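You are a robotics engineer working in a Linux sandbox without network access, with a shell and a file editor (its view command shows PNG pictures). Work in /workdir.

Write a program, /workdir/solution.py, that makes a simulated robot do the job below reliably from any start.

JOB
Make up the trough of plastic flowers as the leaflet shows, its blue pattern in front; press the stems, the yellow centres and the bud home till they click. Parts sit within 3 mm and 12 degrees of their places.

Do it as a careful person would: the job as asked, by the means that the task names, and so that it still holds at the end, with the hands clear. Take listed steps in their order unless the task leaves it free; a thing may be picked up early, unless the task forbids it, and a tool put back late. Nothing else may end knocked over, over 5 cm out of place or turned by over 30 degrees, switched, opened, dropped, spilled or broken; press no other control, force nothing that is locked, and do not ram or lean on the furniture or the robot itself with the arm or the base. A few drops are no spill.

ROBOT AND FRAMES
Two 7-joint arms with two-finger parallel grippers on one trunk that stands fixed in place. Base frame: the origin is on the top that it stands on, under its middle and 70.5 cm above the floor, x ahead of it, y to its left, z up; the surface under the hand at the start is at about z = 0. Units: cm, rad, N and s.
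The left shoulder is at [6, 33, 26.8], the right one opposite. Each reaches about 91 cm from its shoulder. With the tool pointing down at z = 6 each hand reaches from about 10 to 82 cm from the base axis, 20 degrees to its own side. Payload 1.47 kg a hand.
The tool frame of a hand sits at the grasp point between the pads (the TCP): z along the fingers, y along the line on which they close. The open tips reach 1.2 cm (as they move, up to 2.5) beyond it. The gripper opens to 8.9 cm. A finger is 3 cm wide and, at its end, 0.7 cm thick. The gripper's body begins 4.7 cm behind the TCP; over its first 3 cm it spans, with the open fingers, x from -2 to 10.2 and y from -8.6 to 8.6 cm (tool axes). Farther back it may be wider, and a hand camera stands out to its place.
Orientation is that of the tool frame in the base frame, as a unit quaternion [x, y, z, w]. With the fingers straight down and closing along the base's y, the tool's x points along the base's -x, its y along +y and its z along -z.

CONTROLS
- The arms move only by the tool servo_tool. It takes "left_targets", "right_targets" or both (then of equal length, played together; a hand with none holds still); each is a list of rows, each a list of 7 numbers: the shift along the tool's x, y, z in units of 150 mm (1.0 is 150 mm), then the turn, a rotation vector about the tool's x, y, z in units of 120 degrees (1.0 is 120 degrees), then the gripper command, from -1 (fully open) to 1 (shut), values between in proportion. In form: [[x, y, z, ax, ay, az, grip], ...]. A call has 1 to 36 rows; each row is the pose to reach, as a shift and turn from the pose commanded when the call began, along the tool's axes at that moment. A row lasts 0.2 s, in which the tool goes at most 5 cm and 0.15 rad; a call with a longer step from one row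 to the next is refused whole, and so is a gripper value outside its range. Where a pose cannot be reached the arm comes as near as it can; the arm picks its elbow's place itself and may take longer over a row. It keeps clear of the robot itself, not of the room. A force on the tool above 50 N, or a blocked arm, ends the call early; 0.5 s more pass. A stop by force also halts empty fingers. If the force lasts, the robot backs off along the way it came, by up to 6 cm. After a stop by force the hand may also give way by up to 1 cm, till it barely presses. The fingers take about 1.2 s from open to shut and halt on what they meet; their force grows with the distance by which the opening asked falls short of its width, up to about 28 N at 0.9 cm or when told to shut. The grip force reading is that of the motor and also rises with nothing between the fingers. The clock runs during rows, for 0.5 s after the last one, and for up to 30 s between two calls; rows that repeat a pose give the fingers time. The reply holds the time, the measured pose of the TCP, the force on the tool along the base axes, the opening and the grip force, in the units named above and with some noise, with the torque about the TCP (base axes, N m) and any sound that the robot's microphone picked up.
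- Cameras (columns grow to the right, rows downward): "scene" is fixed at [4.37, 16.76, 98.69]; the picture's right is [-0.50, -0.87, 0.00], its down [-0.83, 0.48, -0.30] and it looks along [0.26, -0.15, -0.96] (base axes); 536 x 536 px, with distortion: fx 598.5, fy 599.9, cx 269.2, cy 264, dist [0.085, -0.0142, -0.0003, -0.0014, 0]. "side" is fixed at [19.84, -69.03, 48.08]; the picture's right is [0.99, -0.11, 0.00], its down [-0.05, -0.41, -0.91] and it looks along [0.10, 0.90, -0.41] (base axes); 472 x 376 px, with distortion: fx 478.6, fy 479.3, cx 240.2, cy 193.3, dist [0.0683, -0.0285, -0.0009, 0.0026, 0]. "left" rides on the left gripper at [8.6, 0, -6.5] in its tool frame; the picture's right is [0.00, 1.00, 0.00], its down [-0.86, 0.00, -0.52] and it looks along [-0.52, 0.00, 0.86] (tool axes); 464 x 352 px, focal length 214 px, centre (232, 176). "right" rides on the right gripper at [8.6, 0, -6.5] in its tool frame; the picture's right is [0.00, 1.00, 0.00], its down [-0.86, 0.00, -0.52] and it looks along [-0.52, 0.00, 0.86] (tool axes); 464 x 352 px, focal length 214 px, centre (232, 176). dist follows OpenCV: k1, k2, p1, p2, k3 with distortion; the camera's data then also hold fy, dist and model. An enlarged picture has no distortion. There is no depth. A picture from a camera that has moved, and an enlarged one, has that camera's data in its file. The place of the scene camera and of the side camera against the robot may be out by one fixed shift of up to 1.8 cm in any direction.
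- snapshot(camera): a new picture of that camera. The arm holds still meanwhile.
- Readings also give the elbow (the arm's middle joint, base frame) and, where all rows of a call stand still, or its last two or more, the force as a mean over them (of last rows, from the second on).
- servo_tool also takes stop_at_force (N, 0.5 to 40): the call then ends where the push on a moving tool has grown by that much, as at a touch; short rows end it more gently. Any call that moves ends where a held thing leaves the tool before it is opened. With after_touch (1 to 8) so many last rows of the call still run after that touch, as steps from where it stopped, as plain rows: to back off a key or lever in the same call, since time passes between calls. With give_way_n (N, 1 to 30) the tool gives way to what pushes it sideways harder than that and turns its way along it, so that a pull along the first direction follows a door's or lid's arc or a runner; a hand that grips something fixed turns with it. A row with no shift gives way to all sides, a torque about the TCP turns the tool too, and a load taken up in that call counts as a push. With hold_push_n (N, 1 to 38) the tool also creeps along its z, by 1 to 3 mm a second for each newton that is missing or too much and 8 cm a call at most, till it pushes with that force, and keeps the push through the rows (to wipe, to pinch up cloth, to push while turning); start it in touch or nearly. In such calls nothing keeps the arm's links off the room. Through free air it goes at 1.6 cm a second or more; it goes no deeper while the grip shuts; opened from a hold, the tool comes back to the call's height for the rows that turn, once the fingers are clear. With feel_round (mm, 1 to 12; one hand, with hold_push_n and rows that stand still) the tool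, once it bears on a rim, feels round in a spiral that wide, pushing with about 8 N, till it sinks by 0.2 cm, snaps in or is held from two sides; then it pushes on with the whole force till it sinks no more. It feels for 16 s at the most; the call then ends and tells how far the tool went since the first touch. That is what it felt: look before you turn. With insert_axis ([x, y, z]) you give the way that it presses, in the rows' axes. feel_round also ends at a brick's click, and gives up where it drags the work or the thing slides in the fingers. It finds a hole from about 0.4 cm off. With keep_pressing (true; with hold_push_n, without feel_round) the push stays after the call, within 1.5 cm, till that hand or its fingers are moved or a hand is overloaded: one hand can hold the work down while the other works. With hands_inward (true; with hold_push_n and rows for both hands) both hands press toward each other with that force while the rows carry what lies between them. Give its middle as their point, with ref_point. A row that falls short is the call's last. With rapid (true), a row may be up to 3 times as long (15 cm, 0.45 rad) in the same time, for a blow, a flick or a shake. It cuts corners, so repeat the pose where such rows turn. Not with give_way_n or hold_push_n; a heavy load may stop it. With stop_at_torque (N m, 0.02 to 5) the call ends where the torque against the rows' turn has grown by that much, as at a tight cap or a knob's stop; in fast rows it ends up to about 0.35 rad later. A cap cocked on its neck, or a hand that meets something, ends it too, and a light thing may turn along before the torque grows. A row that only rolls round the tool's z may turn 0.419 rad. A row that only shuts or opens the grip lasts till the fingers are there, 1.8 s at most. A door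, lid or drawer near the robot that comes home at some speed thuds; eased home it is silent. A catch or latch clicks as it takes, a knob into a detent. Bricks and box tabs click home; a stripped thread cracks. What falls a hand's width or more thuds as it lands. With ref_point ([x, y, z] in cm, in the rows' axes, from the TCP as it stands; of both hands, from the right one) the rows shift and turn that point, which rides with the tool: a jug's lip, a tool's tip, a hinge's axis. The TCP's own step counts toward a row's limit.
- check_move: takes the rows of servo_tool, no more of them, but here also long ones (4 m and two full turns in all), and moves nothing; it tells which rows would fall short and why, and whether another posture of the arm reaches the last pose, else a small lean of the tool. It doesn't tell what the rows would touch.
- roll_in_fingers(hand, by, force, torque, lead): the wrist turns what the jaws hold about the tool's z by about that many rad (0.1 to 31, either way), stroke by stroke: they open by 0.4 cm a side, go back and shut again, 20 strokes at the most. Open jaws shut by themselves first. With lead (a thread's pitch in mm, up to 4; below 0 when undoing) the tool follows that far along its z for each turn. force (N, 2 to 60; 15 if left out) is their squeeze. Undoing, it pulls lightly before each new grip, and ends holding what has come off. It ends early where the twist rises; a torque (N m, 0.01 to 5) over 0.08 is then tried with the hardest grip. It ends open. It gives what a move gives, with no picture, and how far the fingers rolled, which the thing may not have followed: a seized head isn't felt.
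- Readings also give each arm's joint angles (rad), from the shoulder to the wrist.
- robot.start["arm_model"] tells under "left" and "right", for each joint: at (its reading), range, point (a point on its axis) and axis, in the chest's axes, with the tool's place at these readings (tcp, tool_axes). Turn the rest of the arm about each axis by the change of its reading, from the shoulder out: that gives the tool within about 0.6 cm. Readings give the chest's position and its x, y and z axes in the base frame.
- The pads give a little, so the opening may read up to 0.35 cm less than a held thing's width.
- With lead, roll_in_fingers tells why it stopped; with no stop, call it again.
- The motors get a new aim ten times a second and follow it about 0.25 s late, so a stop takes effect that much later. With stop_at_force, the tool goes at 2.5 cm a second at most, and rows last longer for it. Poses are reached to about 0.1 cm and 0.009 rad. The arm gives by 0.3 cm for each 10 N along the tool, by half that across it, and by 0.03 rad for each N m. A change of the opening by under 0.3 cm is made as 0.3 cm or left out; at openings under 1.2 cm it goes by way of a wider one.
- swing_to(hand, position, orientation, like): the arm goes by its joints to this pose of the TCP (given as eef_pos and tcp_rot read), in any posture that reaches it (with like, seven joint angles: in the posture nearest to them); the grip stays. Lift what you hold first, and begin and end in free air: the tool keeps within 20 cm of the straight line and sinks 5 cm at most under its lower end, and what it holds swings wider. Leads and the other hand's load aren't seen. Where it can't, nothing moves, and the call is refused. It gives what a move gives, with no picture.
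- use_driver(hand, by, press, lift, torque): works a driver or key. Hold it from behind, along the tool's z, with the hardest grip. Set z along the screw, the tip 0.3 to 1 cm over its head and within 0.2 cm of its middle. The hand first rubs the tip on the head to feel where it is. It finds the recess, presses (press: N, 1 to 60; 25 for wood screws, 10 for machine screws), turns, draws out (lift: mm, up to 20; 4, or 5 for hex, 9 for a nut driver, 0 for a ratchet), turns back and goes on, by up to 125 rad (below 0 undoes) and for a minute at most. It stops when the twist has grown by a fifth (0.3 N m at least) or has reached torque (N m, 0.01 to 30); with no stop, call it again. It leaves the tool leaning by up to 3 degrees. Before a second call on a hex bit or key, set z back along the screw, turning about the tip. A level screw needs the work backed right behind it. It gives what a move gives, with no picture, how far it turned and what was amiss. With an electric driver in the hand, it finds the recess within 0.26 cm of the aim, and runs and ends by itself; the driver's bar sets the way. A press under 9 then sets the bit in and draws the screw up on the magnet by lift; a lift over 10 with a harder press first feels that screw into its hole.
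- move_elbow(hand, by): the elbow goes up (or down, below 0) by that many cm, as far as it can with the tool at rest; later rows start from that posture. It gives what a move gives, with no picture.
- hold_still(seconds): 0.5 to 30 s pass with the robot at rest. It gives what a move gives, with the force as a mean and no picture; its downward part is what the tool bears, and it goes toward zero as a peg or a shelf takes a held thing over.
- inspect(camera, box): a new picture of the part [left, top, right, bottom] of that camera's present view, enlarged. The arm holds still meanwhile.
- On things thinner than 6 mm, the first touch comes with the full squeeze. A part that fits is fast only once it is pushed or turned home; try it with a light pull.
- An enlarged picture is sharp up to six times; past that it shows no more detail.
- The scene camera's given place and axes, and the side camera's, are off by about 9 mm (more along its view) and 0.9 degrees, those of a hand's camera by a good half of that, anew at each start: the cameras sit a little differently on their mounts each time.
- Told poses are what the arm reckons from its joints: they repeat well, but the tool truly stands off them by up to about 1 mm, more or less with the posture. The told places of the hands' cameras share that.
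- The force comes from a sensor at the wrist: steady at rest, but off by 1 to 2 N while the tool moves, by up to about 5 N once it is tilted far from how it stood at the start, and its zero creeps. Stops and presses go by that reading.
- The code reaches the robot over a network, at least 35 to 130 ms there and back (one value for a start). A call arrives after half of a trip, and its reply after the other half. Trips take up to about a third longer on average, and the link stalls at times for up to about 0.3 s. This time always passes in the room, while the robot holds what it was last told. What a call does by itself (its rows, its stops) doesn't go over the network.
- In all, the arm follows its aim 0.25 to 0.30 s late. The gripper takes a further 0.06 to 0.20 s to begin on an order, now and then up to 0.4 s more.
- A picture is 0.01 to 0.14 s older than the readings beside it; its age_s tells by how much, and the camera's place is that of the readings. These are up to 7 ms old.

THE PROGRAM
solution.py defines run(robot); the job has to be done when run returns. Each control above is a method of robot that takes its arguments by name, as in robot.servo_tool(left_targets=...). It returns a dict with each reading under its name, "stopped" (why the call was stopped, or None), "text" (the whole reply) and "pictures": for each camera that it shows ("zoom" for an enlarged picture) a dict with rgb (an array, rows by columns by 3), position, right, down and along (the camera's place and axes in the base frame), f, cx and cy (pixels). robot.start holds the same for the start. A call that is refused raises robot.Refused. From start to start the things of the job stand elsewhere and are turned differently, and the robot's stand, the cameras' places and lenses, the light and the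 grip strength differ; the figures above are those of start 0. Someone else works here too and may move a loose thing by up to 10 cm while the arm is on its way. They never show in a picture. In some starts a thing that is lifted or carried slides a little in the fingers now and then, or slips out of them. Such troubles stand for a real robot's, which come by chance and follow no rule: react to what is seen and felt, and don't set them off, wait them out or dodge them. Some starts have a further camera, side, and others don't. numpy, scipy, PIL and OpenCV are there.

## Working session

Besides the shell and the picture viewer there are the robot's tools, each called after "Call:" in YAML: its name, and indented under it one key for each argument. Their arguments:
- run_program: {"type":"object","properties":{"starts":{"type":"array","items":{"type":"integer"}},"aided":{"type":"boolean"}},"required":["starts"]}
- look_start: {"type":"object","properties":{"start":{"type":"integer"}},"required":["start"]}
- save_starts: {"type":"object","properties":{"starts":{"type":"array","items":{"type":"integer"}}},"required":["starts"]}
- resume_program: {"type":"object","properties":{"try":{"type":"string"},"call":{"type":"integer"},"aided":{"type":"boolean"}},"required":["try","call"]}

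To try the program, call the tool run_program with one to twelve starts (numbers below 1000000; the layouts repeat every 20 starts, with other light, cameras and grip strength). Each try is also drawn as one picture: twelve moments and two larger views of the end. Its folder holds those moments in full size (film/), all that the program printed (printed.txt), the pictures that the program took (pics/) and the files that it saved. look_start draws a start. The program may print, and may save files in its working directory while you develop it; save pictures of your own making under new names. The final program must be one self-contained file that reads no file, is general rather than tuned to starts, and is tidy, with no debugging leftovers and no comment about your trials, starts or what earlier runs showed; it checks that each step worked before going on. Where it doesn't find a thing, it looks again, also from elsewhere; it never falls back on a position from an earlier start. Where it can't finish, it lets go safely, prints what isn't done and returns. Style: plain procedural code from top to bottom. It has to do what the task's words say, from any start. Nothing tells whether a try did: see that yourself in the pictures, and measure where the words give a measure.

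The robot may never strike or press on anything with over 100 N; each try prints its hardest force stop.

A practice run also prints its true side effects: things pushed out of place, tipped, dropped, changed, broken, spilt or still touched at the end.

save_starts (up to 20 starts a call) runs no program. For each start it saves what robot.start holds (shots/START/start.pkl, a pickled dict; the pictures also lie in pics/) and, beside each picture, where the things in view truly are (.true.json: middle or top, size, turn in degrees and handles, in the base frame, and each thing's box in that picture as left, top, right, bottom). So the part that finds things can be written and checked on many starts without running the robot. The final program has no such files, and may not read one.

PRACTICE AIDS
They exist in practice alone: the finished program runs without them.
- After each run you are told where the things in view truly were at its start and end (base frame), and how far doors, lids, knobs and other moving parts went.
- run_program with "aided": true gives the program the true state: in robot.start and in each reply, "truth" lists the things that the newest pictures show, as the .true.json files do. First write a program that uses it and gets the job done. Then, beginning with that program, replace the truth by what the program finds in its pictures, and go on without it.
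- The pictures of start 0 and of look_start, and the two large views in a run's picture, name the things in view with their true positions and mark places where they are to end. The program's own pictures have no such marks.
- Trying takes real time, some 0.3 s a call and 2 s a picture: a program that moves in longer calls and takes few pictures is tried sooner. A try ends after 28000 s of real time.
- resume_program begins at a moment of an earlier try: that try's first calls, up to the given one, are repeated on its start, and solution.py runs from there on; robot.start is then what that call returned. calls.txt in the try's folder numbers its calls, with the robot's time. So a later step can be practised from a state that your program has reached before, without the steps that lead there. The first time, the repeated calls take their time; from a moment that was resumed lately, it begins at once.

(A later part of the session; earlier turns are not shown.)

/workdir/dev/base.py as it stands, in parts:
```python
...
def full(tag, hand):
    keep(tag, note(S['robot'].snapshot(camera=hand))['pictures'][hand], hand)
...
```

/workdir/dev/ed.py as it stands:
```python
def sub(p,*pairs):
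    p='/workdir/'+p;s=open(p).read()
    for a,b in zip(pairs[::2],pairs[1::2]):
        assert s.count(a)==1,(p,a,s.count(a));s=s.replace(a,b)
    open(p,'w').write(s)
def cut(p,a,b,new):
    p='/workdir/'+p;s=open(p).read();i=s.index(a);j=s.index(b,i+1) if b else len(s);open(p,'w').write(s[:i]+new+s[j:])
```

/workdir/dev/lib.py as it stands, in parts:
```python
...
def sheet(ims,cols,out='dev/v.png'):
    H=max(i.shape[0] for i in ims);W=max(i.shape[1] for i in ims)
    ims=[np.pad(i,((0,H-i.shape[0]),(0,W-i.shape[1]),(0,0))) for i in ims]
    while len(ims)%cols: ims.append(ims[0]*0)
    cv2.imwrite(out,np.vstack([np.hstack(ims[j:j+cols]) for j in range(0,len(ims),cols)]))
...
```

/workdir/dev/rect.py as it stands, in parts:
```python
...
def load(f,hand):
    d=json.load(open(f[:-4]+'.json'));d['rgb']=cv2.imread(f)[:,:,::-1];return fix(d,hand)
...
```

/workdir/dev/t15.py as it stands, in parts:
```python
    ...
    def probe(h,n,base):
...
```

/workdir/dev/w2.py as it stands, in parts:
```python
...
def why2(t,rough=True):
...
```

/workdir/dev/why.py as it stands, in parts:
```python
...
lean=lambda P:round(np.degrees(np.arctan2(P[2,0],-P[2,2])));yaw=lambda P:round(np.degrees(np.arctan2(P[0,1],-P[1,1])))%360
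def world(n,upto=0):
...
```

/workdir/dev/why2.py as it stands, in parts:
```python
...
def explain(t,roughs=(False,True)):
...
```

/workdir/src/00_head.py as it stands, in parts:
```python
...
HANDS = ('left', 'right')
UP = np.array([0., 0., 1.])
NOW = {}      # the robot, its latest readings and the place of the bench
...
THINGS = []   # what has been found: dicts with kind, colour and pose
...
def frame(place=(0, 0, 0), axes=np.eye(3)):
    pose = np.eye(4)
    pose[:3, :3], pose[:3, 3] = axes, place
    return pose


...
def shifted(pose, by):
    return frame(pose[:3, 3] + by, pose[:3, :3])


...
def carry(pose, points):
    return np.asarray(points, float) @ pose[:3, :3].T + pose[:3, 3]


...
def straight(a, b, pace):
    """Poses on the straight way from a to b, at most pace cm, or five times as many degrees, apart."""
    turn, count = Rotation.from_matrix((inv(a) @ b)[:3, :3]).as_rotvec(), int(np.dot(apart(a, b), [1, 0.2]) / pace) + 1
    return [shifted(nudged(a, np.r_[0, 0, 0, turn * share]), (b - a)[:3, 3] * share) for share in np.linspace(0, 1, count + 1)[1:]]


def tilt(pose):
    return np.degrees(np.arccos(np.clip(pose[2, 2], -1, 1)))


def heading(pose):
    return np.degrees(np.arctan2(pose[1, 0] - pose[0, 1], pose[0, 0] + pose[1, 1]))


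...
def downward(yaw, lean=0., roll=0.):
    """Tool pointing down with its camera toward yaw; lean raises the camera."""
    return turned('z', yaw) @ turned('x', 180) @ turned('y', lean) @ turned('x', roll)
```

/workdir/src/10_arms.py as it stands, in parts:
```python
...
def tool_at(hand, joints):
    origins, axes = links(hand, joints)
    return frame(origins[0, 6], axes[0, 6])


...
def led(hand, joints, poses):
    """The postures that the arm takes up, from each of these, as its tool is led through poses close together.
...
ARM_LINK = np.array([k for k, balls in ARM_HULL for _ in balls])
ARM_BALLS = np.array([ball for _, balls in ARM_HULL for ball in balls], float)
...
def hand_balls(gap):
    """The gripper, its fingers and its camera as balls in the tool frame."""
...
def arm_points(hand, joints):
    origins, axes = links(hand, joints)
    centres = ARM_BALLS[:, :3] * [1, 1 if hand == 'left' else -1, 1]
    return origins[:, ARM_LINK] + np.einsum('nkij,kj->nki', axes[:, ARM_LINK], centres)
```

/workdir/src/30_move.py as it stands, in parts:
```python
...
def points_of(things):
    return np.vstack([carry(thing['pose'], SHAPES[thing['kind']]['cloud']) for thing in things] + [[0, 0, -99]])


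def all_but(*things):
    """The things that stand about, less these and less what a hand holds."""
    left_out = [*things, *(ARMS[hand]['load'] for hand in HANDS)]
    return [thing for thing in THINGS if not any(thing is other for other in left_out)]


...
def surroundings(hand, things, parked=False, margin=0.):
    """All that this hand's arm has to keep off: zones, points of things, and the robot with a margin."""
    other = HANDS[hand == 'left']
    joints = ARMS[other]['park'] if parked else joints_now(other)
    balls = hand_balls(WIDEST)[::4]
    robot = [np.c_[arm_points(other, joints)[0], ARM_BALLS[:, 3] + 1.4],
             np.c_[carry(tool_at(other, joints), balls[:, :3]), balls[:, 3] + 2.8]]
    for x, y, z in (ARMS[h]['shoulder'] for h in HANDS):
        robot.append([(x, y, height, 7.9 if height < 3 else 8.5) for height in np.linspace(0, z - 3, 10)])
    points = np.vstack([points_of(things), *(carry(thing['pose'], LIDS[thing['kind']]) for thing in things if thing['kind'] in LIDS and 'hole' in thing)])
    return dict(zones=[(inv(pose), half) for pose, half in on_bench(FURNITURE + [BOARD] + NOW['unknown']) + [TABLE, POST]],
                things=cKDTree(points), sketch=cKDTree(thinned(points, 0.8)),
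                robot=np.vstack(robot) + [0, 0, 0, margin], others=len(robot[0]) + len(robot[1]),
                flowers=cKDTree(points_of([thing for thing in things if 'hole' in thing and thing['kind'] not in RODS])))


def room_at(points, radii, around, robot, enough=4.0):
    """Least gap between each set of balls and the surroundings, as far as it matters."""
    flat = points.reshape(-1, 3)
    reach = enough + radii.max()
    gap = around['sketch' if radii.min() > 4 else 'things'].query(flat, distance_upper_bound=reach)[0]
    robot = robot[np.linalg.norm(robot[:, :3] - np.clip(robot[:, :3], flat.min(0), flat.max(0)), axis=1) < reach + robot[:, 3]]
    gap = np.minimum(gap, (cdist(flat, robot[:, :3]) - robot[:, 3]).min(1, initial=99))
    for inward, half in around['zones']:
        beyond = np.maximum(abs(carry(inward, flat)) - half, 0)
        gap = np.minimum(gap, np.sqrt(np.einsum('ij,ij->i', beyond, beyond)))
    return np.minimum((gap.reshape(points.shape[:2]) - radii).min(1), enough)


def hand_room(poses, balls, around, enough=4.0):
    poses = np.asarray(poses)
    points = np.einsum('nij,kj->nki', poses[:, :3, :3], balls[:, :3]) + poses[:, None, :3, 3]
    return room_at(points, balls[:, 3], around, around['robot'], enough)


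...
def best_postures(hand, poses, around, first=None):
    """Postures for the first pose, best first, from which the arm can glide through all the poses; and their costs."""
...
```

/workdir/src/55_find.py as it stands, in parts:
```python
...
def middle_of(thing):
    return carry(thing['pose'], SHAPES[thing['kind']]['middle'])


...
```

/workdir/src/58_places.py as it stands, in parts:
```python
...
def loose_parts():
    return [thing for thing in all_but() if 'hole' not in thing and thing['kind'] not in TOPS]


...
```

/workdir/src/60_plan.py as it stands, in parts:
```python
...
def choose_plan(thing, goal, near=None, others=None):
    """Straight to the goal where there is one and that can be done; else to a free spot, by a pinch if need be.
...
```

```bash
cd /workdir && cat /tmp/m19.txt; cat /tmp/m4.txt; head -8 /tmp/mock19/notes.txt; grep -v "^[0-9]* \(thread\|grasp\|pin\|ring\|holes\)" /tmp/mock4/notes.txt | cut -c1-170 | tail -42
```

```text
   MOCK mount left [ 0.01  0.22 -0.31] [ 0.15  0.1  -0.19]
   MOCK mount right [-0.03  0.7  -0.5 ] [-0.28  0.09  0.09]
setting up: the left hand cannot get over the bench
   MOCK 720 DROP leaf 3.3 
MOCK start 19: 0 bad, robot time 1710, pics 249, calls 1091, cpu 382, trough [30.5  8.   0.8] -90
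71 TROUBLE the left hand cannot get over the bench
145 missing []
187 examine-centre s1.00 [16.96 -5.03  0.81] d [-0.03  0.1   0.3 ] r [-4. -2.  1.] T90
205 examine-centre s1.00 [16.96 -5.02  0.81] d [0. 0. 0.] r [ 0.  0. -0.] T90
210 GRIP centre yellow right c36 lean 0 yaw 112 w1.61 gap 1.6099999638713092 F20.0 [0. 0. 0.] off [-0.    0.01  0.  ] stage
212 grasp-centre s1.00 w1.00 [-2.51 -0.    2.06] d [ 0.   -0.    0.01] r [ 0. -0.  0.] gap 1.6099999638713092
226 down [28.99 -8.26  0.83] lean 60 yaw 150 [0. 0. 0.]
231 examine-centre s1.04 [29.   -8.27  1.82] d [ 0.01 -0.01 -0.  ] r [  -0.   -0. -111.] T0
337 GRIP centre yellow left c59 lean 30 yaw 133 w1.61 gap 1.6045128356226117 F20.0 [0. 0. 0.] off [-0.01 -0.01 -0.01] stage
362 down [32.73 38.41  2.34] lean 0 yaw 330 [0. 0. 0.]
368 examine-centre s1.00 [33.4  38.01  1.81] d [-0.07  0.03 -0.03] r [11. -6. -8.] T120
385 examine-short s1.00 [39.   25.53  6.71] d [0.   0.06 0.04] r [0. 0. 1.] T0
392 GRIP short green left c4 lean -15 yaw 106 w0.82 gap 0.8284596722359925 F20.0 [0. 0. 0.] off [ 0.    0.01 -0.  ] seat
441 touch 0.14 [0.   0.   3.43]
444 ['heard: snap']
444 push 5 True [ 0.    0.   19.81] [ 0.    0.   -0.14]
459 examine-medium s1.00 [39.03 30.48  8.21] d [ 0.11 -0.01  0.02] r [-0. -0. -0.] T0
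466 GRIP medium green left c1 lean 0 yaw 0 w0.82 gap 0.8232571418841017 F20.0 [0. 0. 0.] off [-0.    0.    0.01] seat
505 touch 0.14 [0.   0.   3.43]
508 ['heard: snap']
508 push 5 True [ 0.    0.   19.81] [ 0.    0.   -0.14]
528 examine-long s1.00 [39.03 20.53  9.71] d [0.04 0.07 0.02] r [ 0. -0.  0.] T0
535 GRIP long green left c2 lean 0 yaw 75 w0.82 gap 0.8240892607376578 F20.0 [0. 0. 0.] off [-0. -0. -0.] seat
586 touch 0.14 [0.  0.  3.4]
589 ['heard: snap']
589 push 5 True [ 0.    0.   19.78] [ 0.    0.   -0.14]
601 examine-leaf s1.04 [37.48 45.47  1.68] d [ 0.06 -0.01 -0.01] r [-0. -0.  0.] T0
606 GRIP leaf green left c12 lean -30 yaw 270 w1.58 gap 1.5799993459531587 F20.0 [0. 0. 0.] off [-0.  0.  0.] seat
636 examine-leaf s0.98 [25.52 30.49  9.42] d [-0.01 -0.01 -0.01] r [-0.  0.  0.] T0
636 SEAT leaf 0 [-0.   -0.01 -0.01] T0 spin 0 False
659 examine-leaf s1.04 [28.49 45.47  1.68] d [ 0.07 -0.03 -0.01] r [-0.  0.  0.] T0
665 GRIP leaf green left c11 lean 0 yaw 270 w2.05 gap 1.9499401040837077 F20.0 [0. 0. 0.] off [0. 0. 0.] seat
704 examine-leaf s0.99 [25.51 15.46  9.43] d [ 0.   -0.02  0.  ] r [ 0.  0. -0.] T0
704 SEAT leaf 2 [ 0.01 -0.02  0.  ] T0 spin -0 False
736 examine-leaf s1.04 [19.5  45.47  1.69] d [ 0.08 -0.04 -0.  ] r [-0. -0.  0.] T0
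740 GRIP leaf green left c38 lean -15 yaw 270 w2.29 gap 2.2849312312517203 F20.0 [0. 0. 0.] off [-0.01 -0.   -0.  ] stage
766 down [22.47 42.98  0.83] lean -15 yaw 0 [0. 0. 0.]
785 examine-leaf s1.03 [22.44 42.98  1.68] d [-0.03 -0.   -0.01] r [-0. -0. -0.] T0
790 GRIP leaf green left c19 lean -30 yaw 0 w1.58 gap 1.5799993938943917 F20.0 [0. 0. 0.] off [-0.    0.01  0.  ] seat
829 examine-leaf s0.97 [25.5  22.97  9.42] d [ 0.03 -0.03 -0.01] r [-0. -0.  0.] T0
829 SEAT leaf 1 [ 0.04 -0.02 -0.01] T0 spin 0 False
838 examine-calyx s1.04 [39.5  37.98  1.4 ] d [ 0.09 -0.02 -0.01] r [-0. -0.  0.] T0
843 GRIP calyx green left c5 lean -15 yaw 288 w3.35 gap 3.3499727275776676 F20.0 [0. 0. 0.] off [ 0.   -0.01 -0.  ] seat
875 examine-calyx s0.93 [25.53 30.49 13.23] d [-0.   -0.01 -0.  ] r [-0.  0.  0.] T0
875 SEAT calyx 0 [ 0.01 -0.   -0.  ] T0 spin 0 False
887 examine-calyx s1.04 [33.22 43.91  1.4 ] d [ 0.11  0.01 -0.  ] r [ 0. -0. -0.] T0
892 GRIP calyx green left c7 lean 0 yaw 33 w3.35 gap 3.3208899329775425 F20.0 [0. 0. 0.] off [0. 0. 0.] seat
922 examine-calyx s0.90 [25.49 15.5  16.22] d [ 0.01 -0.01 -0.01] r [-0.  0. -0.] T0
922 SEAT calyx 2 [ 0.01  0.01 -0.01] T0 spin -0 False
922 TROUBLE no green calyx is in sight and within reach
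```

```bash
cd /workdir && export OMP_NUM_THREADS=1 OPENBLAS_NUM_THREADS=1 && cat > /tmp/w1.py <<'E'
exec(open('/workdir/dev/why2.py').read())
world(4)
for t in loose_parts():
    d=np.hypot(*(middle_of(t)[:2]-[6,33]))
    if d<17: print(t['kind'],t['colour'],middle_of(t),round(d,1),round(tilt(t['pose'])),round(heading(t['pose'])))
t=min((t for t in loose_parts() if t['kind']=='calyx'),key=lambda t:np.hypot(*(middle_of(t)[:2]-[6,33])))
t0=time.time();explain(t);print(time.time()-t0)
E
python /tmp/w1.py; grep -n "calyx\|CHECK\|REFUSED\|TROUBLE" runs/033_start84/notes.txt | cut -c1-260 | tail -32; ls runs | grep "start\(4\|24\|44\|64\|84\)$"
```

```text
calyx green [15.9  30.6   1.38] 10.2 0 174
centre yellow [16.8   35.8    1.605] 11.2 90 -124
centre yellow [17.983 24.875  1.605] 14.5 90 -9
centre yellow [16.604 40.473  1.605] 13.0 90 133
-- calyx green [15.9  30.6   1.38] T 0 axis [0. 0. 1.] bench [25.5 23. ]
 rough False 0 stances
   left {} []
   right {} []
 rough True 0 stances
   left {} []
   right {} []
13.767264604568481
3:175 CHECK right hand would fall short: row 2 (row 2: the arm would meet the robot's body; short by 0.6 cm and 0.0 rad; another posture of the arm reaches the last pose) [22.22 37.18 10.55]
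4:186 CHECK right hand would fall short: row 2 (row 2: the arm would meet the robot's body; short by 0.4 cm and 0.0 rad; another posture of the arm reaches the last pose) [22.14 35.69 11.95]
9:317 TROUBLE there is no free way for the left arm
98:1304 examine-calyx s1.00 [39.41 38.04  1.34] d [ 0.04 -0.09 -0.04] r [-0.  0.  1.] T1
99:1311 GRIP calyx green left c7 lean -15 yaw 289 w3.35 gap 2.88 F14.8 [ 0.2 -0.1  0.2] off [-0.04  0.02 -0.  ] seat
100:1314 grasp-calyx s0.99 w0.99 [ 0.67 -0.02  2.83] d [0.   0.11 0.01] r [ 0. -0.  2.] gap 2.88
102:1327 grasp-calyx s0.99 w0.99 [ 0.63 -0.01  2.69] d [-0.04  0.   -0.14] r [ 0. -0.  1.] gap 2.84
104:1347 examine-calyx s0.98 [25.46 30.48 13.2 ] d [-0.04 -0.03 -0.03] r [ 2.  1. -2.] T2
105:1347 SEAT calyx 0 [ 0.01 -0.04 -0.03] T2 spin -2 False
106:1386 examine-calyx s1.01 [33.12 43.91  1.35] d [ 0.03 -0.14 -0.03] r [-0.  0.  0.] T1
107:1392 GRIP calyx green left c7 lean 0 yaw 322 w3.35 gap 3.04 F17.9 [0.2 0.  0.1] off [ 0.03 -0.01  0.  ] seat
108:1395 grasp-calyx s0.99 w0.99 [-0.03 -0.01  3.16] d [-0.    0.12  0.02] r [-0. -0.  1.] gap 3.04
110:1410 grasp-calyx s0.99 w0.99 [-0.03 -0.01  3.16] d [-0. -0. -0.] r [ 0. -0. -0.] gap 3.04
112:1428 examine-calyx s0.98 [25.53 15.64 16.22] d [ 0.03  0.08 -0.01] r [-0.  0. -0.] T1
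113:1428 SEAT calyx 2 [-0.08  0.02 -0.01] T1 spin -0 False
114:1501 CHECK right hand would fall short: row 2, 3 (row 2: the arm would meet the robot's body; short by 2.5 cm and 0.0 rad; no clear posture reaches the last pose from here) [18.99 31.15 11.86]
115:1501 TROUBLE there is no hold for the green calyx
118:1644 examine-calyx s0.86 [15.82 30.72  1.38] d [0.02 0.   0.  ] r [ 0. -0. -0.] T0
119:1644 TROUBLE no green calyx is in sight and within reach
122:1782 TROUBLE no green calyx is in sight and within reach
125:1903 TROUBLE no green calyx is in sight and within reach
128:2040 TROUBLE no green calyx is in sight and within reach
131:2180 TROUBLE no green calyx is in sight and within reach
134:2305 TROUBLE no green calyx is in sight and within reach
017_start24
030_start64
033_start84
```

```bash
cd /workdir && export OMP_NUM_THREADS=1 OPENBLAS_NUM_THREADS=1 && cat > /tmp/w2.py <<'E'
exec(open('/workdir/dev/why2.py').read())
ims=[]
for n in (4,7):
    world(n)
    im=np.full((620,560,3),255,np.uint8);S=9
    def uv(P): return np.c_[(58-P[:,1])*S,(52-P[:,0])*S].astype(int)
    cv2.polylines(im,[uv(carry(B,[[-11.5,-27,0],[17.5,-27,0],[17.5,27,0],[-11.5,27,0]]))],True,(0,0,0))
    for t in THINGS:
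        for u in uv(points_of([t])[:-1]): cv2.circle(im,tuple(u.tolist()),1,dict(green=(0,140,0),red=(0,0,220),pink=(200,100,255),orange=(0,140,255),yellow=(0,200,220)).get(t['colour'],(150,150,150)),-1)
    cv2.circle(im,tuple(uv(np.array([[6,33,0.]]))[0].tolist()),int(8.5*S),(255,0,0))
    ims.append(im[:480])
sheet(ims,2)
R=pickle.load(open('runs/032_start0/probe.pkl','rb'))
import re
for hand,yaw_,z,(ang,out),ps_,t,jl,jr in R:
    m=re.search(r'row (\d+)[^(]*\(row \d+: ([^;]*);',t)
    if not m: print(yaw_,ang,out,t[:60]);continue
    k=int(m.group(1))-1
    b=hand_balls(4.5);s=''
    for P in (ps_[k-1],ps_[k]):
        q=carry(P,b[:,:3]);g=np.hypot(q[:,0]-6,q[:,1]-33)-b[:,3]
        grp=dict(tip=b[:,2]>-2.2,kn=(b[:,2]<=-2.2)&(b[:,2]>-6),body=(b[:,2]<=-6)&(abs(b[:,0])<1),lump=b[:,0]<-4,cam=b[:,0]>6)
        s+=' '.join(f'{n}{g[v].min():.1f}' for n,v in grp.items())+' | '
        break
    print(yaw_,ang,out,k,m.group(2)[-16:],s)
E
python /tmp/w2.py
```

```text
0 -10 0 3 et the other arm tip15.8 kn15.4 body13.4 lump11.2 cam22.3 | 
0 -10 8 13 et the other arm tip11.6 kn11.9 body11.2 lump8.5 cam19.7 | 
0 -35 8 12 et the other arm tip11.1 kn10.5 body10.6 lump9.8 cam19.4 | 
0 -10 18 20 et the other arm tip8.6 kn9.7 body10.0 lump7.4 cam18.4 | 
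0 -35 28 20 the robot's body tip7.5 kn8.8 body9.9 lump9.9 cam18.8 | 
40 -10 0 3 et the other arm tip14.5 kn12.3 body12.5 lump12.9 cam20.7 | 
40 -10 8 11 et the other arm tip11.1 kn9.8 body10.4 lump11.1 cam18.9 | 
40 -35 8 11 et the other arm tip10.8 kn8.3 body9.8 lump12.8 cam17.0 | 
40 -10 18 19 the robot's body tip7.7 kn7.4 body8.4 lump9.6 cam17.4 | 
40 -35 28 18 the robot's body tip7.8 kn7.6 body9.6 lump13.1 cam16.7 | 
80 -10 0 5 et the other arm tip13.1 kn9.8 body11.2 lump15.0 cam16.5 | 
80 -10 8 10 the robot's body tip11.0 kn8.5 body10.3 lump14.3 cam15.8 | 
80 -35 8 12 et the other arm tip10.6 kn8.4 body9.6 lump15.1 cam11.5 | 
80 -10 18 13 the robot's body tip9.8 kn8.3 body10.3 lump14.6 cam15.8 | 
80 -35 28 19 the robot's body tip7.4 kn7.5 body9.3 lump15.1 cam11.5 | 
120 -10 0 0 et the other arm tip1.5 kn0.9 body-0.6 lump5.5 cam3.4 | 
120 -10 8 13 et the other arm tip10.3 kn9.0 body9.6 lump15.5 cam8.9 | 
120 -35 8 9 the robot's body tip12.6 kn12.5 body12.3 lump18.0 cam6.7 | 
120 -10 18 18 the robot's body tip8.1 kn7.8 body8.8 lump15.0 cam8.5 | 
120 -35 28 18 the robot's body tip8.6 kn10.1 body11.1 lump17.0 cam6.3 | 
160 -10 0 0 et the other arm tip3.3 kn1.4 body0.4 lump6.3 cam0.6 | 
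160 -10 8 0 et the other arm tip3.1 kn2.1 body2.1 lump7.5 cam-0.3 | 
160 -35 8 0 et the other arm tip2.9 kn2.2 body2.0 lump7.4 cam0.2 | 
160 -10 18 0 et the other arm tip2.9 kn3.1 body3.6 lump8.8 cam0.1 | 
160 -35 28 17 the robot's body tip9.4 kn11.0 body12.0 lump17.5 cam5.7 | 
200 -10 0 5 et the other arm tip14.2 kn13.0 body12.1 lump18.2 cam7.8 | 
200 -10 8 12 et the other arm tip11.2 kn10.9 body10.8 lump16.7 cam6.3 | 
200 -35 8 12 et the other arm tip10.6 kn9.1 body9.8 lump15.7 cam10.0 | 
200 -10 18 17 the robot's body tip9.0 kn9.7 body10.1 lump16.1 cam5.9 | 
200 -35 28 18 the robot's body tip7.9 kn8.4 body9.9 lump16.0 cam10.4 | 
240 -10 0 4 et the other arm tip13.8 kn10.6 body11.7 lump16.7 cam14.1 | 
240 -10 8 11 the robot's body tip10.9 kn8.5 body9.9 lump15.2 cam12.6 | 
240 -35 8 11 et the other arm tip10.6 kn8.1 body9.8 lump13.6 cam16.1 | 
240 -10 18 14 the robot's body tip9.5 kn8.3 body9.9 lump15.5 cam12.7 | 
240 -35 28 18 the robot's body tip7.8 kn7.5 body9.6 lump13.8 cam15.6 | 
280 -10 0 3 et the other arm tip14.2 kn11.0 body12.1 lump14.3 cam19.2 | 
280 -10 8 10 et the other arm tip11.3 kn8.9 body10.3 lump12.9 cam17.8 | 
280 -35 8 12 et the other arm tip10.8 kn9.7 body10.2 lump10.4 cam18.8 | 
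280 -10 18 14 the robot's body tip9.5 kn8.3 body9.9 lump12.8 cam17.8 | 
280 -35 28 20 the robot's body tip7.2 kn8.2 body9.5 lump10.5 cam18.3 | 
320 -10 0 4 et the other arm tip14.6 kn13.4 body12.5 lump11.4 cam21.4 | 
320 -10 8 12 et the other arm tip11.2 kn10.9 body10.8 lump9.5 cam19.6 | 
320 -35 8 12 et the other arm tip12.3 kn12.6 body11.8 lump8.8 cam20.1 | 
320 -10 18 19 et the other arm tip8.2 kn8.9 body9.3 lump8.4 cam18.3 | 
320 -35 28 25 the robot's body tip6.8 kn8.5 body9.2 lump7.0 cam17.6 | 
```

View /workdir/dev/v.png

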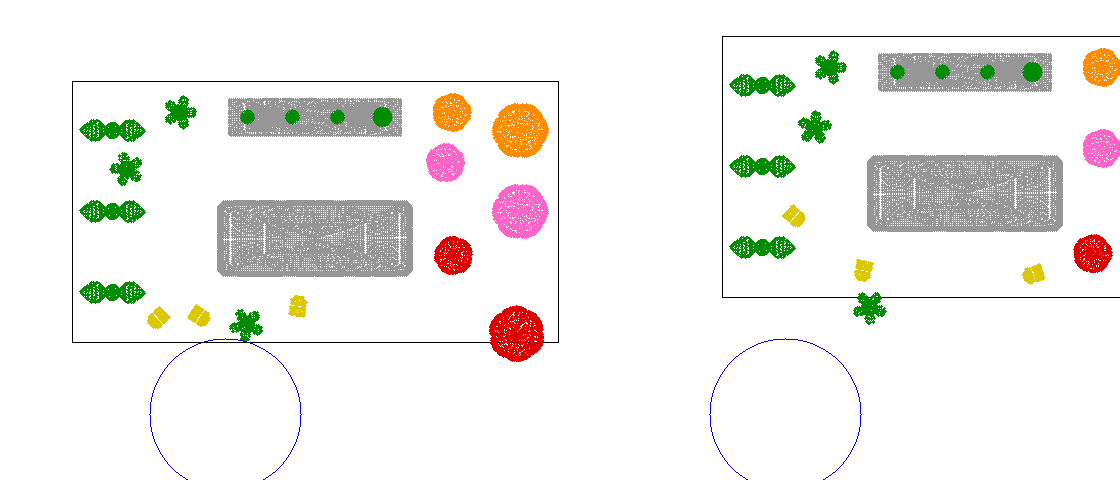

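```bash
cd /workdir && export OMP_NUM_THREADS=1 OPENBLAS_NUM_THREADS=1 && cat > /tmp/w3.py <<'E'
exec(open('/workdir/dev/why2.py').read())
world(4)
t=min((t for t in loose_parts() if t['kind']=='calyx'),key=lambda t:np.hypot(*(middle_of(t)[:2]-[6,33])))
THINGS[:]=[x for x in THINGS if x['kind']!='centre']
shift=float(sys.argv[1]);TR['pose']=shifted(TR['pose'],[shift,0,0])
A={h:surroundings(h,all_but(t),parked=True) for h in HANDS}
bare=dict(A['left'],robot=np.array([[0,0,-99,1.]]))
def col(P,gap):
    b=hand_balls(round(gap,1));q=carry(P,b[:,:3]);g=np.hypot(q[:,0]-6,q[:,1]-33)-b[:,3]
    need=np.where(b[:,0]>6,6.3,np.where(b[:,0]<-4,7.0,np.where(b[:,2]>-2.2,7.5,8.3)))
    return (g-need).min()
rng=np.random.default_rng(0);out=[];cl=points_of([t])[:-1];c=middle_of(t);t0=time.time()
while time.time()-t0<200:
    yw,ln,rl=rng.uniform(0,360),rng.uniform(-50,60),rng.uniform(-25,25)
    R=downward(yw,ln,rl);sx,dz=rng.uniform(-2.6,2.6),rng.uniform(0.1,0.6)
    P=shifted(R,c+R[:3,0]*sx-R[:3,2]*2.2)
    b=hand_balls(3.6);low=(carry(P,b[:,:3])[:,2]-b[:,3]).min();P=shifted(P,(0.8+0.15+dz*0.3-low)*UP)
    q=carry(inv(P),cl);q=q[(abs(q[:,0])<1.4)&(q[:,2]<2.35)]
    if len(q)<10: continue
    w=np.ptp(q[:,1]);P=P@frame([0,(q[:,1].max()+q[:,1].min())/2,0])
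    one,two=(q[s*q[:,1]>(s*q[:,1]).max()-0.08] for s in(1,-1));skew=cdist(one[:,::2],two[:,::2]).min()/w
    if skew>0.3 or w<0.7: continue
    gap=w+0.65;b=hand_balls(round(gap,1))
    if (cKDTree(cl).query(carry(P,b[:,:3]))[0]-b[:,3]).min()<0.1: continue
    k=col(P,gap)
    if k<-1: continue
    r=hand_room([P],b[b[:,2]<0.5],bare,2)[0]
    if r<-1: continue
    out.append((min(k,r),k,r,yw,ln,rl,sx,w,skew,P))
out.sort(key=lambda o:-o[0]);print(len(out))
for o in out[:14]:
    P=o[-1];print(np.round(o[:-1],2),[np.round(min([99,*best_postures(h,[shifted(P,5*UP),P],A[h])[1]]),1) for h in HANDS])
E
(python /tmp/w3.py 0 > /tmp/o0.txt & python /tmp/w3.py 4.5 > /tmp/o1.txt; wait); cat /tmp/o0.txt /tmp/o1.txt
```

```text
13549
[ 0.83  0.83  0.9   1.76 -1.6  17.46  1.77  1.64  0.28] [np.float64(16.2), np.float64(3.6)]
[  0.81   0.81   1.39 356.66   3.69  23.36   2.12   1.12   0.29] [np.float64(19.4), np.float64(4.0)]
[ 0.74  0.74  0.91  3.98  1.51 17.23  2.06  1.75  0.21] [np.float64(16.6), np.float64(4.2)]
[ 0.72  0.99  0.72  1.89 -1.47 23.78  1.31  1.23  0.29] [np.float64(18.0), np.float64(2.3)]
[ 0.71  0.92  0.71  3.02 -1.35 15.9   2.09  1.75  0.19] [np.float64(16.2), np.float64(3.5)]
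[ 0.71  1.34  0.71  0.19 -1.15 20.57  2.1   1.36  0.25] [np.float64(15.9), np.float64(2.6)]
[ 0.71  1.01  0.71  4.33 -3.92 15.7   1.61  1.75  0.18] [np.float64(16.0), np.float64(3.0)]
[ 0.7   0.7   1.11  1.38  1.54 19.25  1.96  1.72  0.25] [np.float64(16.6), np.float64(4.1)]
[ 0.67  0.67  0.74  4.87 -4.17 15.17  1.18  1.86  0.19] [np.float64(16.7), np.float64(3.6)]
[ 0.66  1.02  0.66  4.59  2.   22.72  1.98  1.48  0.29] [np.float64(17.8), np.float64(2.7)]
[  0.65   0.69   0.65 347.62  -1.8   24.25   2.06   0.95   0.16] [np.float64(25.7), np.float64(3.3)]
[ 0.63  0.66  0.63  7.94 -2.18 11.16  2.08  2.3   0.3 ] [np.float64(17.1), np.float64(4.3)]
[  0.62   0.62   0.96 356.8   -0.63  18.08   2.08   1.49   0.24] [np.float64(16.3), np.float64(3.9)]
[ 0.62  0.62  1.05  4.01  2.88 20.76  1.86  1.72  0.27] [np.float64(17.6), np.float64(3.9)]
50767
[  1.57   1.57   1.66 204.72   1.33 -23.85  -1.76   1.25   0.3 ] [np.float64(14.9), np.float64(1.8)]
[  1.56   1.93   1.56  27.01 -28.76  -4.43   1.67   0.84   0.07] [np.float64(5.6), np.int64(99)]
[  1.54   1.54   1.55 200.23   7.4  -24.77  -0.88   1.15   0.3 ] [np.float64(7.1), np.float64(1.7)]
[  1.52   1.83   1.52 202.61   8.74 -24.01  -1.16   1.15   0.29] [np.float64(6.5), np.float64(1.7)]
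[  1.5    1.5    1.58  36.76 -21.13   1.38   2.23   0.83   0.11] [np.float64(19.3), np.int64(99)]
[  1.5    1.86   1.5   29.43 -21.36  -1.26   2.2    0.84   0.02] [np.float64(19.2), np.int64(99)]
[  1.47   1.47   1.75  29.73 -15.14  -3.44   2.54   0.84   0.06] [np.float64(19.9), np.int64(99)]
[  1.45   1.45   1.59 206.05   5.6  -23.41  -1.18   1.23   0.29] [np.float64(7.5), np.float64(1.7)]
[  1.45   1.7    1.45  32.67 -27.38  -1.1    1.75   0.84   0.06] [np.float64(6.2), np.int64(99)]
[  1.43   1.92   1.43  29.37 -25.37  -0.67   1.88   0.84   0.01] [np.float64(8.8), np.int64(99)]
[  1.41   1.98   1.41  30.03 -19.73   0.33   2.44   0.84   0.01] [np.float64(18.4), np.int64(99)]
[  1.39   1.43   1.39  35.08 -30.65  -2.54   1.45   0.83   0.12] [np.float64(5.5), np.int64(99)]
[  1.38   1.72   1.38  29.97 -32.6   -5.49   1.42   0.84   0.1 ] [np.float64(4.5), np.int64(99)]
[  1.38   1.8    1.38  32.31 -26.52   0.45   1.81   0.84   0.04] [np.float64(6.4), np.int64(99)]
```

```bash
cd /workdir && export OMP_NUM_THREADS=1 OPENBLAS_NUM_THREADS=1 && cat > /tmp/e4.py <<'E'
exec(open('/workdir/dev/ed.py').read())
sub('src/30_move.py',
 "7.9 if height < 3 else 8.5)","7.5 if height < 3 else 8.3)",
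 "def room_at(points, radii, around, robot, enough=4.0):","def room_at(points, radii, around, robot, enough=4.0, leeway=0.):",
 """as far as it matters.\"\"\"
    flat""","""as far as it matters. Balls with leeway may come nearer to the robot.\"\"\"
    flat""",
 "    gap = np.minimum(gap, (cdist(flat, robot[:, :3]) - robot[:, 3]).min(1, initial=99))\n",
 "    gap = np.minimum(gap, (cdist(flat, robot[:, :3]) - robot[:, 3]).min(1, initial=99) + np.resize(leeway, len(flat)))\n",
 "    return room_at(points, balls[:, 3], around, around['robot'], enough)\n",
 "    return room_at(points, balls[:, 3], around, around['robot'], enough, 1.4 * (abs(balls[:, 0]) > 4))\n")
E
python /tmp/e4.py; cat > /tmp/w1.py <<'E'
exec(open('/workdir/dev/why2.py').read())
world(4)
t=min((t for t in loose_parts() if t['kind']=='calyx'),key=lambda t:np.hypot(*(middle_of(t)[:2]-[6,33])))
if sys.argv[1]=='1': THINGS[:]=[x for x in THINGS if x['kind']!='centre']
t0=time.time();explain(t);print(time.time()-t0)
p=choose_plan(t,None)
if p: P=p['way'][0];print(p['hand'],p['cost'],lean(P),yaw(P),P[2,1],p['hold']['grasp'][:3,3],p['hold']['width'])
for c in loose_parts():
    if c['kind']=='centre':
        p=choose_plan(c,None);print(middle_of(c),p and (p['hand'],round(p['cost']),lean(p['way'][0]),yaw(p['way'][0])))
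E
(python /tmp/w1.py 0 > /tmp/o0.txt & python /tmp/w1.py 1 > /tmp/o1.txt; wait); cat /tmp/o0.txt /tmp/o1.txt; grep -n "centre" runs/033_start84/notes.txt | cut -c1-170 | head -20
```

```text
-- calyx green [15.9  30.6   1.38] T 0 axis [0. 0. 1.] bench [25.5 23. ]
 rough False 0 stances
   left {} []
   right {} []
 rough True 0 stances
   left {} []
   right {} []
11.833617925643921
[16.8   35.8    1.605] ('left', 57, -27, 359)
[17.983 24.875  1.605] ('right', 38, 0, 351)
[16.604 40.473  1.605] ('left', 34, 60, 313)
-- calyx green [15.9  30.6   1.38] T 0 axis [0. 0. 1.] bench [25.5 23. ]
 rough False 0 stances
   left {} []
   right {} []
 rough True 0 stances
   left {} []
   right {} []
13.798038244247437
2:175 examine-centre s0.98 [16.75 35.83  1.63] d [ 0.01 -0.13 -0.13] r [5. 7. 1.] T89
5:284 examine-centre s0.98 [16.72 35.81  1.62] d [-0.02 -0.02 -0.  ] r [0. 0. 0.] T89
6:291 GRIP centre yellow left c77 lean 14 yaw 146 w1.60 gap 1.6 F27.9 [-0.1 -0.2 -0.2] off [-0.06 -0.04 -0.03] stage
7:294 grasp-centre s1.00 w1.00 [-0.06  0.05  2.62] d [-0.01  0.04  0.05] r [-1. -0.  3.] gap 1.6
13:512 examine-centre s0.82 [20.95  2.05  1.39] d [-0.47 -0.05 -0.41] r [ 15. -29.   5.] T104
14:520 GRIP centre yellow left c61 lean 14 yaw 3 w1.61 gap 1.55 F27.7 [-0.3  0.4  0. ] off [ 0.09 -0.04 -0.02] stage
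15:523 grasp-centre s0.99 w0.99 [ 0.01 -0.04  2.08] d [ 0.01 -0.04 -0.05] r [ 0.  0. -2.] gap 1.55
17:540 examine-centre s0.87 [21.46  2.03  1.62] d [ 0.03 -0.01  0.08] r [ 0. -1. -1.] T91
18:565 examine-centre s0.76 [21.48  2.12  1.64] d [0.02 0.09 0.02] r [-1.  2.  0.] T88
19:575 GRIP centre yellow left c35 lean 2 yaw 210 w1.61 gap 1.55 F27.7 [0.  0.1 0.2] off [-0.01 -0.04 -0.01] stage
20:579 grasp-centre s1.00 w1.00 [-2.53 -0.01  2.18] d [-0.   -0.02  0.15] r [-0. -0.  1.] gap 1.55
22:611 examine-centre s0.92 [22.16  2.19  1.78] d [ 0.2   0.13 -0.02] r [  2.   0. 164.] T1
171:2734 examine-centre s0.97 [22.22  2.2   1.74] d [ 0.06  0.01 -0.04] r [ 0. -0. 66.] T1
172:2742 GRIP centre yellow left c6 lean 0 yaw 5 w1.61 gap 1.55 F27.6 [-0.5  0.1 -0.2] off [ 0.06 -0.02  0.03] seat
173:2745 grasp-centre s0.97 w0.97 [-0.07 -0.01  3.54] d [ 0.   -0.01  0.05] r [-0.  0. -0.] gap 1.55
175:2761 grasp-centre s1.00 w1.00 [-0.07 -0.    3.63] d [0.   0.   0.09] r [-0.  0.  0.] gap 1.53
177:2779 examine-centre s0.99 [25.44 30.52 16.2 ] d [-0.06  0.01  0.19] r [-0.  1. -2.] T1
178:2779 SEAT centre 0 [-0.01 -0.08  0.19] T1 spin -2 False
182:2862 examine-centre s0.99 [15.44 14.8   1.63] d [ 0.1  -0.05  0.38] r [-4.  3.  2.] T92
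183:2899 examine-centre s1.00 [15.38 14.76  1.62] d [-0.06 -0.04 -0.01] r [ 2. -1. -0.] T90
```

```bash
cd /workdir && export OMP_NUM_THREADS=1 OPENBLAS_NUM_THREADS=1 && cat > /tmp/w3.py <<'E'
exec(open('/workdir/dev/why2.py').read())
world(4)
t=min((t for t in loose_parts() if t['kind']=='calyx'),key=lambda t:np.hypot(*(middle_of(t)[:2]-[6,33])))
THINGS[:]=[x for x in THINGS if x['kind']!='centre']
A={h:surroundings(h,all_but(t),parked=True) for h in HANDS}
bare=dict(A['left'],robot=A['left']['robot'][A['left']['others']:])
rng=np.random.default_rng(int(sys.argv[1]));out=[];cl=points_of([t])[:-1];c=middle_of(t);t0=time.time();tree=cKDTree(cl)
while time.time()-t0<150:
    yw,ln,rl=rng.uniform(-60,60)+180*(rng.random()<.3),rng.uniform(-30,30),rng.uniform(-25,25)
    R=downward(yw,ln,rl);sx=rng.uniform(0,2.8)*np.sign(R[0,0])
    P=shifted(R,c+R[:3,0]*sx-R[:3,2]*2.2)
    for gap in (3.,None):
        b=hand_balls(round(gap or w+.65,1));low=(carry(P,b[:,:3])[:,2]-b[:,3]).min();P=shifted(P,(0.8+0.13-low)*UP)
        Q=carry(inv(P),cl);q=Q[(abs(Q[:,0])<1.25)&(Q[:,2]<2.2)]
        if len(q)<10: break
        w=np.ptp(q[:,1]);P=P@frame([0,(q[:,1].max()+q[:,1].min())/2,0])
    if len(q)<10: continue
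    wedge=np.ptp(Q[(abs(Q[:,0])<1.6)&(Q[:,2]<2.55),1])-w
    one,two=(q[s*q[:,1]>(s*q[:,1]).max()-0.08] for s in(1,-1));skew=cdist(one[:,::2],two[:,::2]).min()/w
    if skew>0.3 or w<0.7 or wedge>0.15: continue
    b=hand_balls(round(w+.65,1))
    if (tree.query(carry(P,b[:,:3]))[0]-b[:,3]).min()<0.12: continue
    r=hand_room([P],b,dict(bare,zones=bare['zones'][:5]),2)[0]
    if r<-0.5: continue
    out.append((r,yw,ln,rl,sx,w,skew,wedge,P))
out.sort(key=lambda o:-o[0]);print(len(out))
for lo,hi in ((0,1.2),(1.2,2.2),(2.2,2.9),(2.9,4)):
  for o in [o for o in out if lo<o[5]<hi][:6]:
    P=o[-1];print(np.round(o[:-1],2),[float(np.round(min([99,*best_postures(h,[shifted(P,5*UP),P],A[h])[1]]),1)) for h in HANDS])
  print()
E
(python /tmp/w3.py 0 > /tmp/o0.txt & python /tmp/w3.py 1 > /tmp/o1.txt; wait); cat /tmp/o0.txt /tmp/o1.txt
```

```text
1359
[ -0.25 -38.03  -5.19  10.21   2.63   0.83   0.19   0.1 ] [17.7, 5.3]
[-0.28 23.96  3.79 10.12  2.67  0.82  0.14  0.09] [18.2, 5.6]
[-0.29 24.24  6.53 13.18  2.69  0.82  0.2   0.09] [17.7, 5.4]
[-0.29 23.3  -1.42  0.04  2.63  0.83  0.03  0.09] [19.6, 99.0]
[ -0.31 -38.21  -6.05   9.98   2.59   0.83   0.18   0.1 ] [17.5, 5.0]
[-0.31 22.55  3.9   9.33  2.73  0.82  0.13  0.1 ] [18.4, 6.0]

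[-0.23 13.1   5.1  15.53  1.73  2.17  0.19  0.14] [17.8, 5.2]

[ 0.48 10.28  1.23 11.68  2.3   2.25  0.26  0.14] [17.4, 4.8]
[ 0.41 10.7  -2.81  8.59  2.06  2.3   0.19  0.12] [17.3, 4.4]
[ 0.39  7.68 -3.3   6.05  2.27  2.33  0.13  0.13] [17.7, 4.5]
[ 0.39  8.93 -1.68  9.15  2.34  2.31  0.19  0.13] [17.2, 4.4]
[ 0.37  2.66 -4.19  6.54  2.22  2.48  0.15  0.  ] [17.3, 4.1]
[ 0.35 -3.06 -5.46  7.07  2.14  2.48  0.12  0.  ] [17.0, 3.8]

[ 0.01  9.77 -8.23  5.15  1.11  3.28  0.2   0.01] [26.0, 4.3]
[ 0.    8.14 -7.75  3.18  1.36  3.17  0.17  0.11] [20.6, 4.5]
[-0.   17.53 -3.11  6.84  1.5   3.35  0.11  0.03] [18.8, 5.4]
[-0.01 20.7  -3.05  7.21  1.61  3.36  0.12  0.04] [18.5, 5.1]
[-0.02 17.18 -3.52  5.72  1.5   3.35  0.1   0.03] [19.1, 5.5]
[-0.05 14.91 -4.74  5.1   1.45  3.34  0.11  0.03] [19.3, 5.3]

1290
[ -0.19 -35.41  -5.    11.5    2.68   0.82   0.23   0.1 ] [17.5, 5.1]
[-0.21 21.3   4.28 13.84  2.72  0.81  0.21  0.1 ] [17.2, 4.7]
[ -0.29 -35.67  -4.81  11.08   2.62   0.82   0.22   0.1 ] [17.7, 5.3]
[-0.29 24.15  5.22 11.39  2.75  0.82  0.16  0.09] [17.9, 5.5]
[-0.32 23.84  3.85 10.87  2.7   0.82  0.16  0.09] [17.9, 5.4]
[ -0.32 -35.73  -4.84  12.31   2.62   0.82   0.24   0.1 ] [17.6, 5.4]


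[ 0.51  6.17 -2.73  9.29  2.18  2.32  0.18  0.13] [17.1, 4.2]
[ 0.49  4.41 -4.38  8.89  1.94  2.45  0.21  0.02] [17.1, 4.0]
[ 0.49  9.58 -0.74 10.05  2.26  2.3   0.21  0.12] [17.3, 4.5]
[ 0.47  7.45 -2.6   9.11  2.04  2.44  0.23  0.  ] [17.4, 4.4]
[ 0.43  6.8  -3.91  7.25  2.02  2.46  0.2   0.  ] [17.5, 4.3]
[ 0.43  3.63 -3.94  8.01  2.15  2.47  0.17  0.  ] [17.1, 4.1]

[ 0.07 18.4  -3.99  6.18  1.52  3.36  0.1   0.04] [18.7, 5.3]
[ 0.   12.88 -5.35  6.27  1.32  3.31  0.16  0.02] [18.8, 4.9]
[-0.02 19.   -4.38  5.46  1.51  3.36  0.08  0.04] [19.1, 5.3]
[-0.04 19.62 -2.59  7.54  1.56  3.35  0.12  0.04] [18.6, 5.2]
[-0.06 13.63 -5.08  3.91  1.55  3.22  0.09  0.14] [19.2, 5.2]
[-0.06 14.68 -2.01  8.5   1.46  3.31  0.16  0.03] [18.7, 5.5]
```

```bash
cd /workdir && export OMP_NUM_THREADS=1 OPENBLAS_NUM_THREADS=1 && cat > /tmp/w4.py <<'E'
exec(open('/workdir/dev/why2.py').read())
world(0);THINGS[:]=[]
R=pickle.load(open('runs/032_start0/probe.pkl','rb'))
import re
for hand,yaw_,z,(ang,out),ps_,t,jl,jr in R:
    m=re.search(r'row (\d+)[^(]*\(row \d+: ([^;]*);',t);k=int(m.group(1))-1
    if k==0: continue
    NOW['read']['left_joint angles']=jl
    q=led('right',jr,straight(tool_at('right',jr),ps_[0],1.5)+list(ps_[:k]))[-1]
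    P=arm_points('right',q)[0];O=arm_points('left',jl)[0]
    g=cdist(P,O)-ARM_BALLS[:,3,None]-ARM_BALLS[:,3];i,j=np.unravel_index(g.argmin(),g.shape)
    b=hand_balls(4.5);H=carry(ps_[k-1],b[:,:3]);gh=cdist(H,O)-b[:,3,None]-ARM_BALLS[:,3]
    gc=np.hypot(P[:,0]-6,P[:,1]-33)-ARM_BALLS[:,3]
    print(yaw_,ang,out,m.group(2)[-9:],f'arm-arm {g.min():.1f}',ARM_LINK[i],ARM_BALLS[i,:3].round(0),'vs',ARM_LINK[j],ARM_BALLS[j,:3].round(0),f'z{P[i,2]:.0f} hand-arm {gh.min():.1f} arm-col {gc.min():.1f}',ARM_BALLS[gc.argmin(),:3].round(0))
print(jl)
E
python /tmp/w4.py
```

```text
0 -10 0 other arm arm-arm -0.7 5 [-8.  0.  0.] vs 1 [ 0. -8.  0.] z27 hand-arm 5.7 arm-col 12.3 [-8.  0.  0.]
0 -10 8 other arm arm-arm -1.2 5 [-8.  0.  0.] vs 1 [ 0. -8.  0.] z27 hand-arm 4.5 arm-col 11.2 [-8.  0.  9.]
0 -35 8 other arm arm-arm -1.2 5 [-8.  0.  0.] vs 1 [ 0. -8.  0.] z27 hand-arm 3.8 arm-col 11.6 [-8.  0.  9.]
0 -10 18 other arm arm-arm -0.1 4 [ 0. -2.  0.] vs 1 [ 0. -8.  0.] z27 hand-arm 4.6 arm-col 11.0 [-8.  0.  9.]
0 -35 28 ot's body arm-arm 3.9 5 [-8.  0.  4.] vs 1 [ 0. -8.  0.] z21 hand-arm 5.4 arm-col 13.6 [-8.  0.  9.]
40 -10 0 other arm arm-arm -0.7 5 [-8.  0.  0.] vs 1 [ 0. -8.  0.] z27 hand-arm 5.1 arm-col 12.3 [-8.  0.  0.]
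40 -10 8 other arm arm-arm -0.4 5 [-8.  0.  0.] vs 1 [ 0. -8.  0.] z27 hand-arm 4.3 arm-col 12.0 [-8.  0.  9.]
40 -35 8 other arm arm-arm -0.8 5 [-8.  0.  0.] vs 1 [ 0. -8.  0.] z27 hand-arm 3.7 arm-col 12.0 [-8.  0.  9.]
40 -10 18 ot's body arm-arm 0.5 4 [ 0. -2.  0.] vs 1 [ 0. -8.  0.] z27 hand-arm 4.1 arm-col 11.4 [-8.  0.  9.]
40 -35 28 ot's body arm-arm 4.7 5 [-8.  0.  4.] vs 1 [ 0. -8.  0.] z21 hand-arm 5.4 arm-col 14.4 [-8.  0.  9.]
80 -10 0 other arm arm-arm -1.4 5 [-8.  0.  0.] vs 1 [ 0. -8.  0.] z27 hand-arm 4.3 arm-col 11.5 [-8.  0.  0.]
80 -10 8 ot's body arm-arm -0.1 5 [-8.  0.  0.] vs 1 [ 0. -8.  0.] z27 hand-arm 4.1 arm-col 12.4 [-8.  0.  9.]
80 -35 8 other arm arm-arm -1.2 5 [-8.  0.  0.] vs 1 [ 0. -8.  0.] z27 hand-arm 3.7 arm-col 11.6 [-8.  0.  9.]
80 -10 18 ot's body arm-arm 2.6 4 [ 0. -2.  0.] vs 1 [ 0. -8.  0.] z27 hand-arm 4.9 arm-col 13.8 [-8.  0.  9.]
80 -35 28 ot's body arm-arm 4.3 5 [-8.  0.  4.] vs 1 [ 0. -8.  0.] z21 hand-arm 5.3 arm-col 14.0 [-8.  0.  9.]
120 -10 8 other arm arm-arm -1.2 5 [-8.  0.  0.] vs 1 [ 0. -8.  0.] z27 hand-arm 3.6 arm-col 11.2 [-8.  0.  9.]
120 -35 8 ot's body arm-arm 0.0 5 [-8.  0.  0.] vs 1 [ 0. -8.  0.] z27 hand-arm 4.9 arm-col 12.8 [-8.  0.  9.]
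120 -10 18 ot's body arm-arm 0.9 5 [-8.  0.  0.] vs 1 [ 0. -8.  0.] z26 hand-arm 4.0 arm-col 11.8 [-8.  0.  9.]
120 -35 28 ot's body arm-arm 4.7 5 [-8.  0.  4.] vs 1 [ 0. -8.  0.] z21 hand-arm 6.3 arm-col 14.4 [-8.  0.  9.]
160 -35 28 ot's body arm-arm 5.0 5 [-8.  0.  4.] vs 1 [ 0. -8.  0.] z21 hand-arm 6.4 arm-col 14.8 [-8.  0.  9.]
200 -10 0 other arm arm-arm -1.4 5 [-8.  0.  0.] vs 1 [ 0. -8.  0.] z27 hand-arm 5.0 arm-col 11.5 [-8.  0.  0.]
200 -10 8 other arm arm-arm -0.8 5 [-8.  0.  0.] vs 1 [ 0. -8.  0.] z27 hand-arm 4.4 arm-col 11.6 [-8.  0.  9.]
200 -35 8 other arm arm-arm -1.2 5 [-8.  0.  0.] vs 1 [ 0. -8.  0.] z27 hand-arm 3.6 arm-col 11.6 [-8.  0.  9.]
200 -10 18 ot's body arm-arm 1.3 5 [-8.  0.  0.] vs 1 [ 0. -8.  0.] z26 hand-arm 4.9 arm-col 12.2 [-8.  0.  9.]
200 -35 28 ot's body arm-arm 4.7 5 [-8.  0.  4.] vs 1 [ 0. -8.  0.] z21 hand-arm 5.5 arm-col 14.4 [-8.  0.  9.]
240 -10 0 other arm arm-arm -1.1 5 [-8.  0.  0.] vs 1 [ 0. -8.  0.] z27 hand-arm 4.7 arm-col 11.9 [-8.  0.  0.]
240 -10 8 ot's body arm-arm -0.4 5 [-8.  0.  0.] vs 1 [ 0. -8.  0.] z27 hand-arm 4.1 arm-col 12.0 [-8.  0.  9.]
240 -35 8 other arm arm-arm -0.8 5 [-8.  0.  0.] vs 1 [ 0. -8.  0.] z27 hand-arm 3.7 arm-col 12.0 [-8.  0.  9.]
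240 -10 18 ot's body arm-arm 2.5 5 [-8.  0.  0.] vs 1 [ 0. -8.  0.] z26 hand-arm 4.9 arm-col 13.4 [-8.  0.  9.]
240 -35 28 ot's body arm-arm 4.7 5 [-8.  0.  4.] vs 1 [ 0. -8.  0.] z21 hand-arm 5.4 arm-col 14.4 [-8.  0.  9.]
280 -10 0 other arm arm-arm -0.7 5 [-8.  0.  0.] vs 1 [ 0. -8.  0.] z27 hand-arm 4.7 arm-col 12.3 [-8.  0.  0.]
280 -10 8 other arm arm-arm -0.2 4 [ 0. -2.  0.] vs 1 [ 0. -8.  0.] z27 hand-arm 4.1 arm-col 12.4 [-8.  0.  9.]
280 -35 8 other arm arm-arm -1.2 5 [-8.  0.  0.] vs 1 [ 0. -8.  0.] z27 hand-arm 3.9 arm-col 11.6 [-8.  0.  9.]
280 -10 18 ot's body arm-arm 1.2 4 [ 0. -2.  0.] vs 1 [ 0. -8.  0.] z27 hand-arm 4.7 arm-col 13.4 [-8.  0.  9.]
280 -35 28 ot's body arm-arm 3.9 5 [-8.  0.  4.] vs 1 [ 0. -8.  0.] z21 hand-arm 5.4 arm-col 13.6 [-8.  0.  9.]
320 -10 0 other arm arm-arm -1.1 5 [-8.  0.  0.] vs 1 [ 0. -8.  0.] z27 hand-arm 4.8 arm-col 11.9 [-8.  0.  0.]
320 -10 8 other arm arm-arm -0.8 5 [-4.  0.  0.] vs 1 [ 0. -8.  0.] z27 hand-arm 4.0 arm-col 11.6 [-8.  0.  9.]
320 -35 8 other arm arm-arm -1.2 5 [-8.  0.  0.] vs 1 [ 0. -8.  0.] z27 hand-arm 4.5 arm-col 11.6 [-8.  0.  9.]
320 -10 18 other arm arm-arm -0.2 4 [ 0. -2.  0.] vs 1 [ 0. -8.  0.] z27 hand-arm 4.1 arm-col 11.4 [-8.  0.  9.]
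320 -35 28 ot's body arm-arm 2.0 5 [-8.  0.  0.] vs 1 [ 0. -8.  0.] z24 hand-arm 4.8 arm-col 11.6 [-8.  0.  9.]
[-1.121 -0.199 -0.096  1.297 -0.03   2.005  0.026]
```

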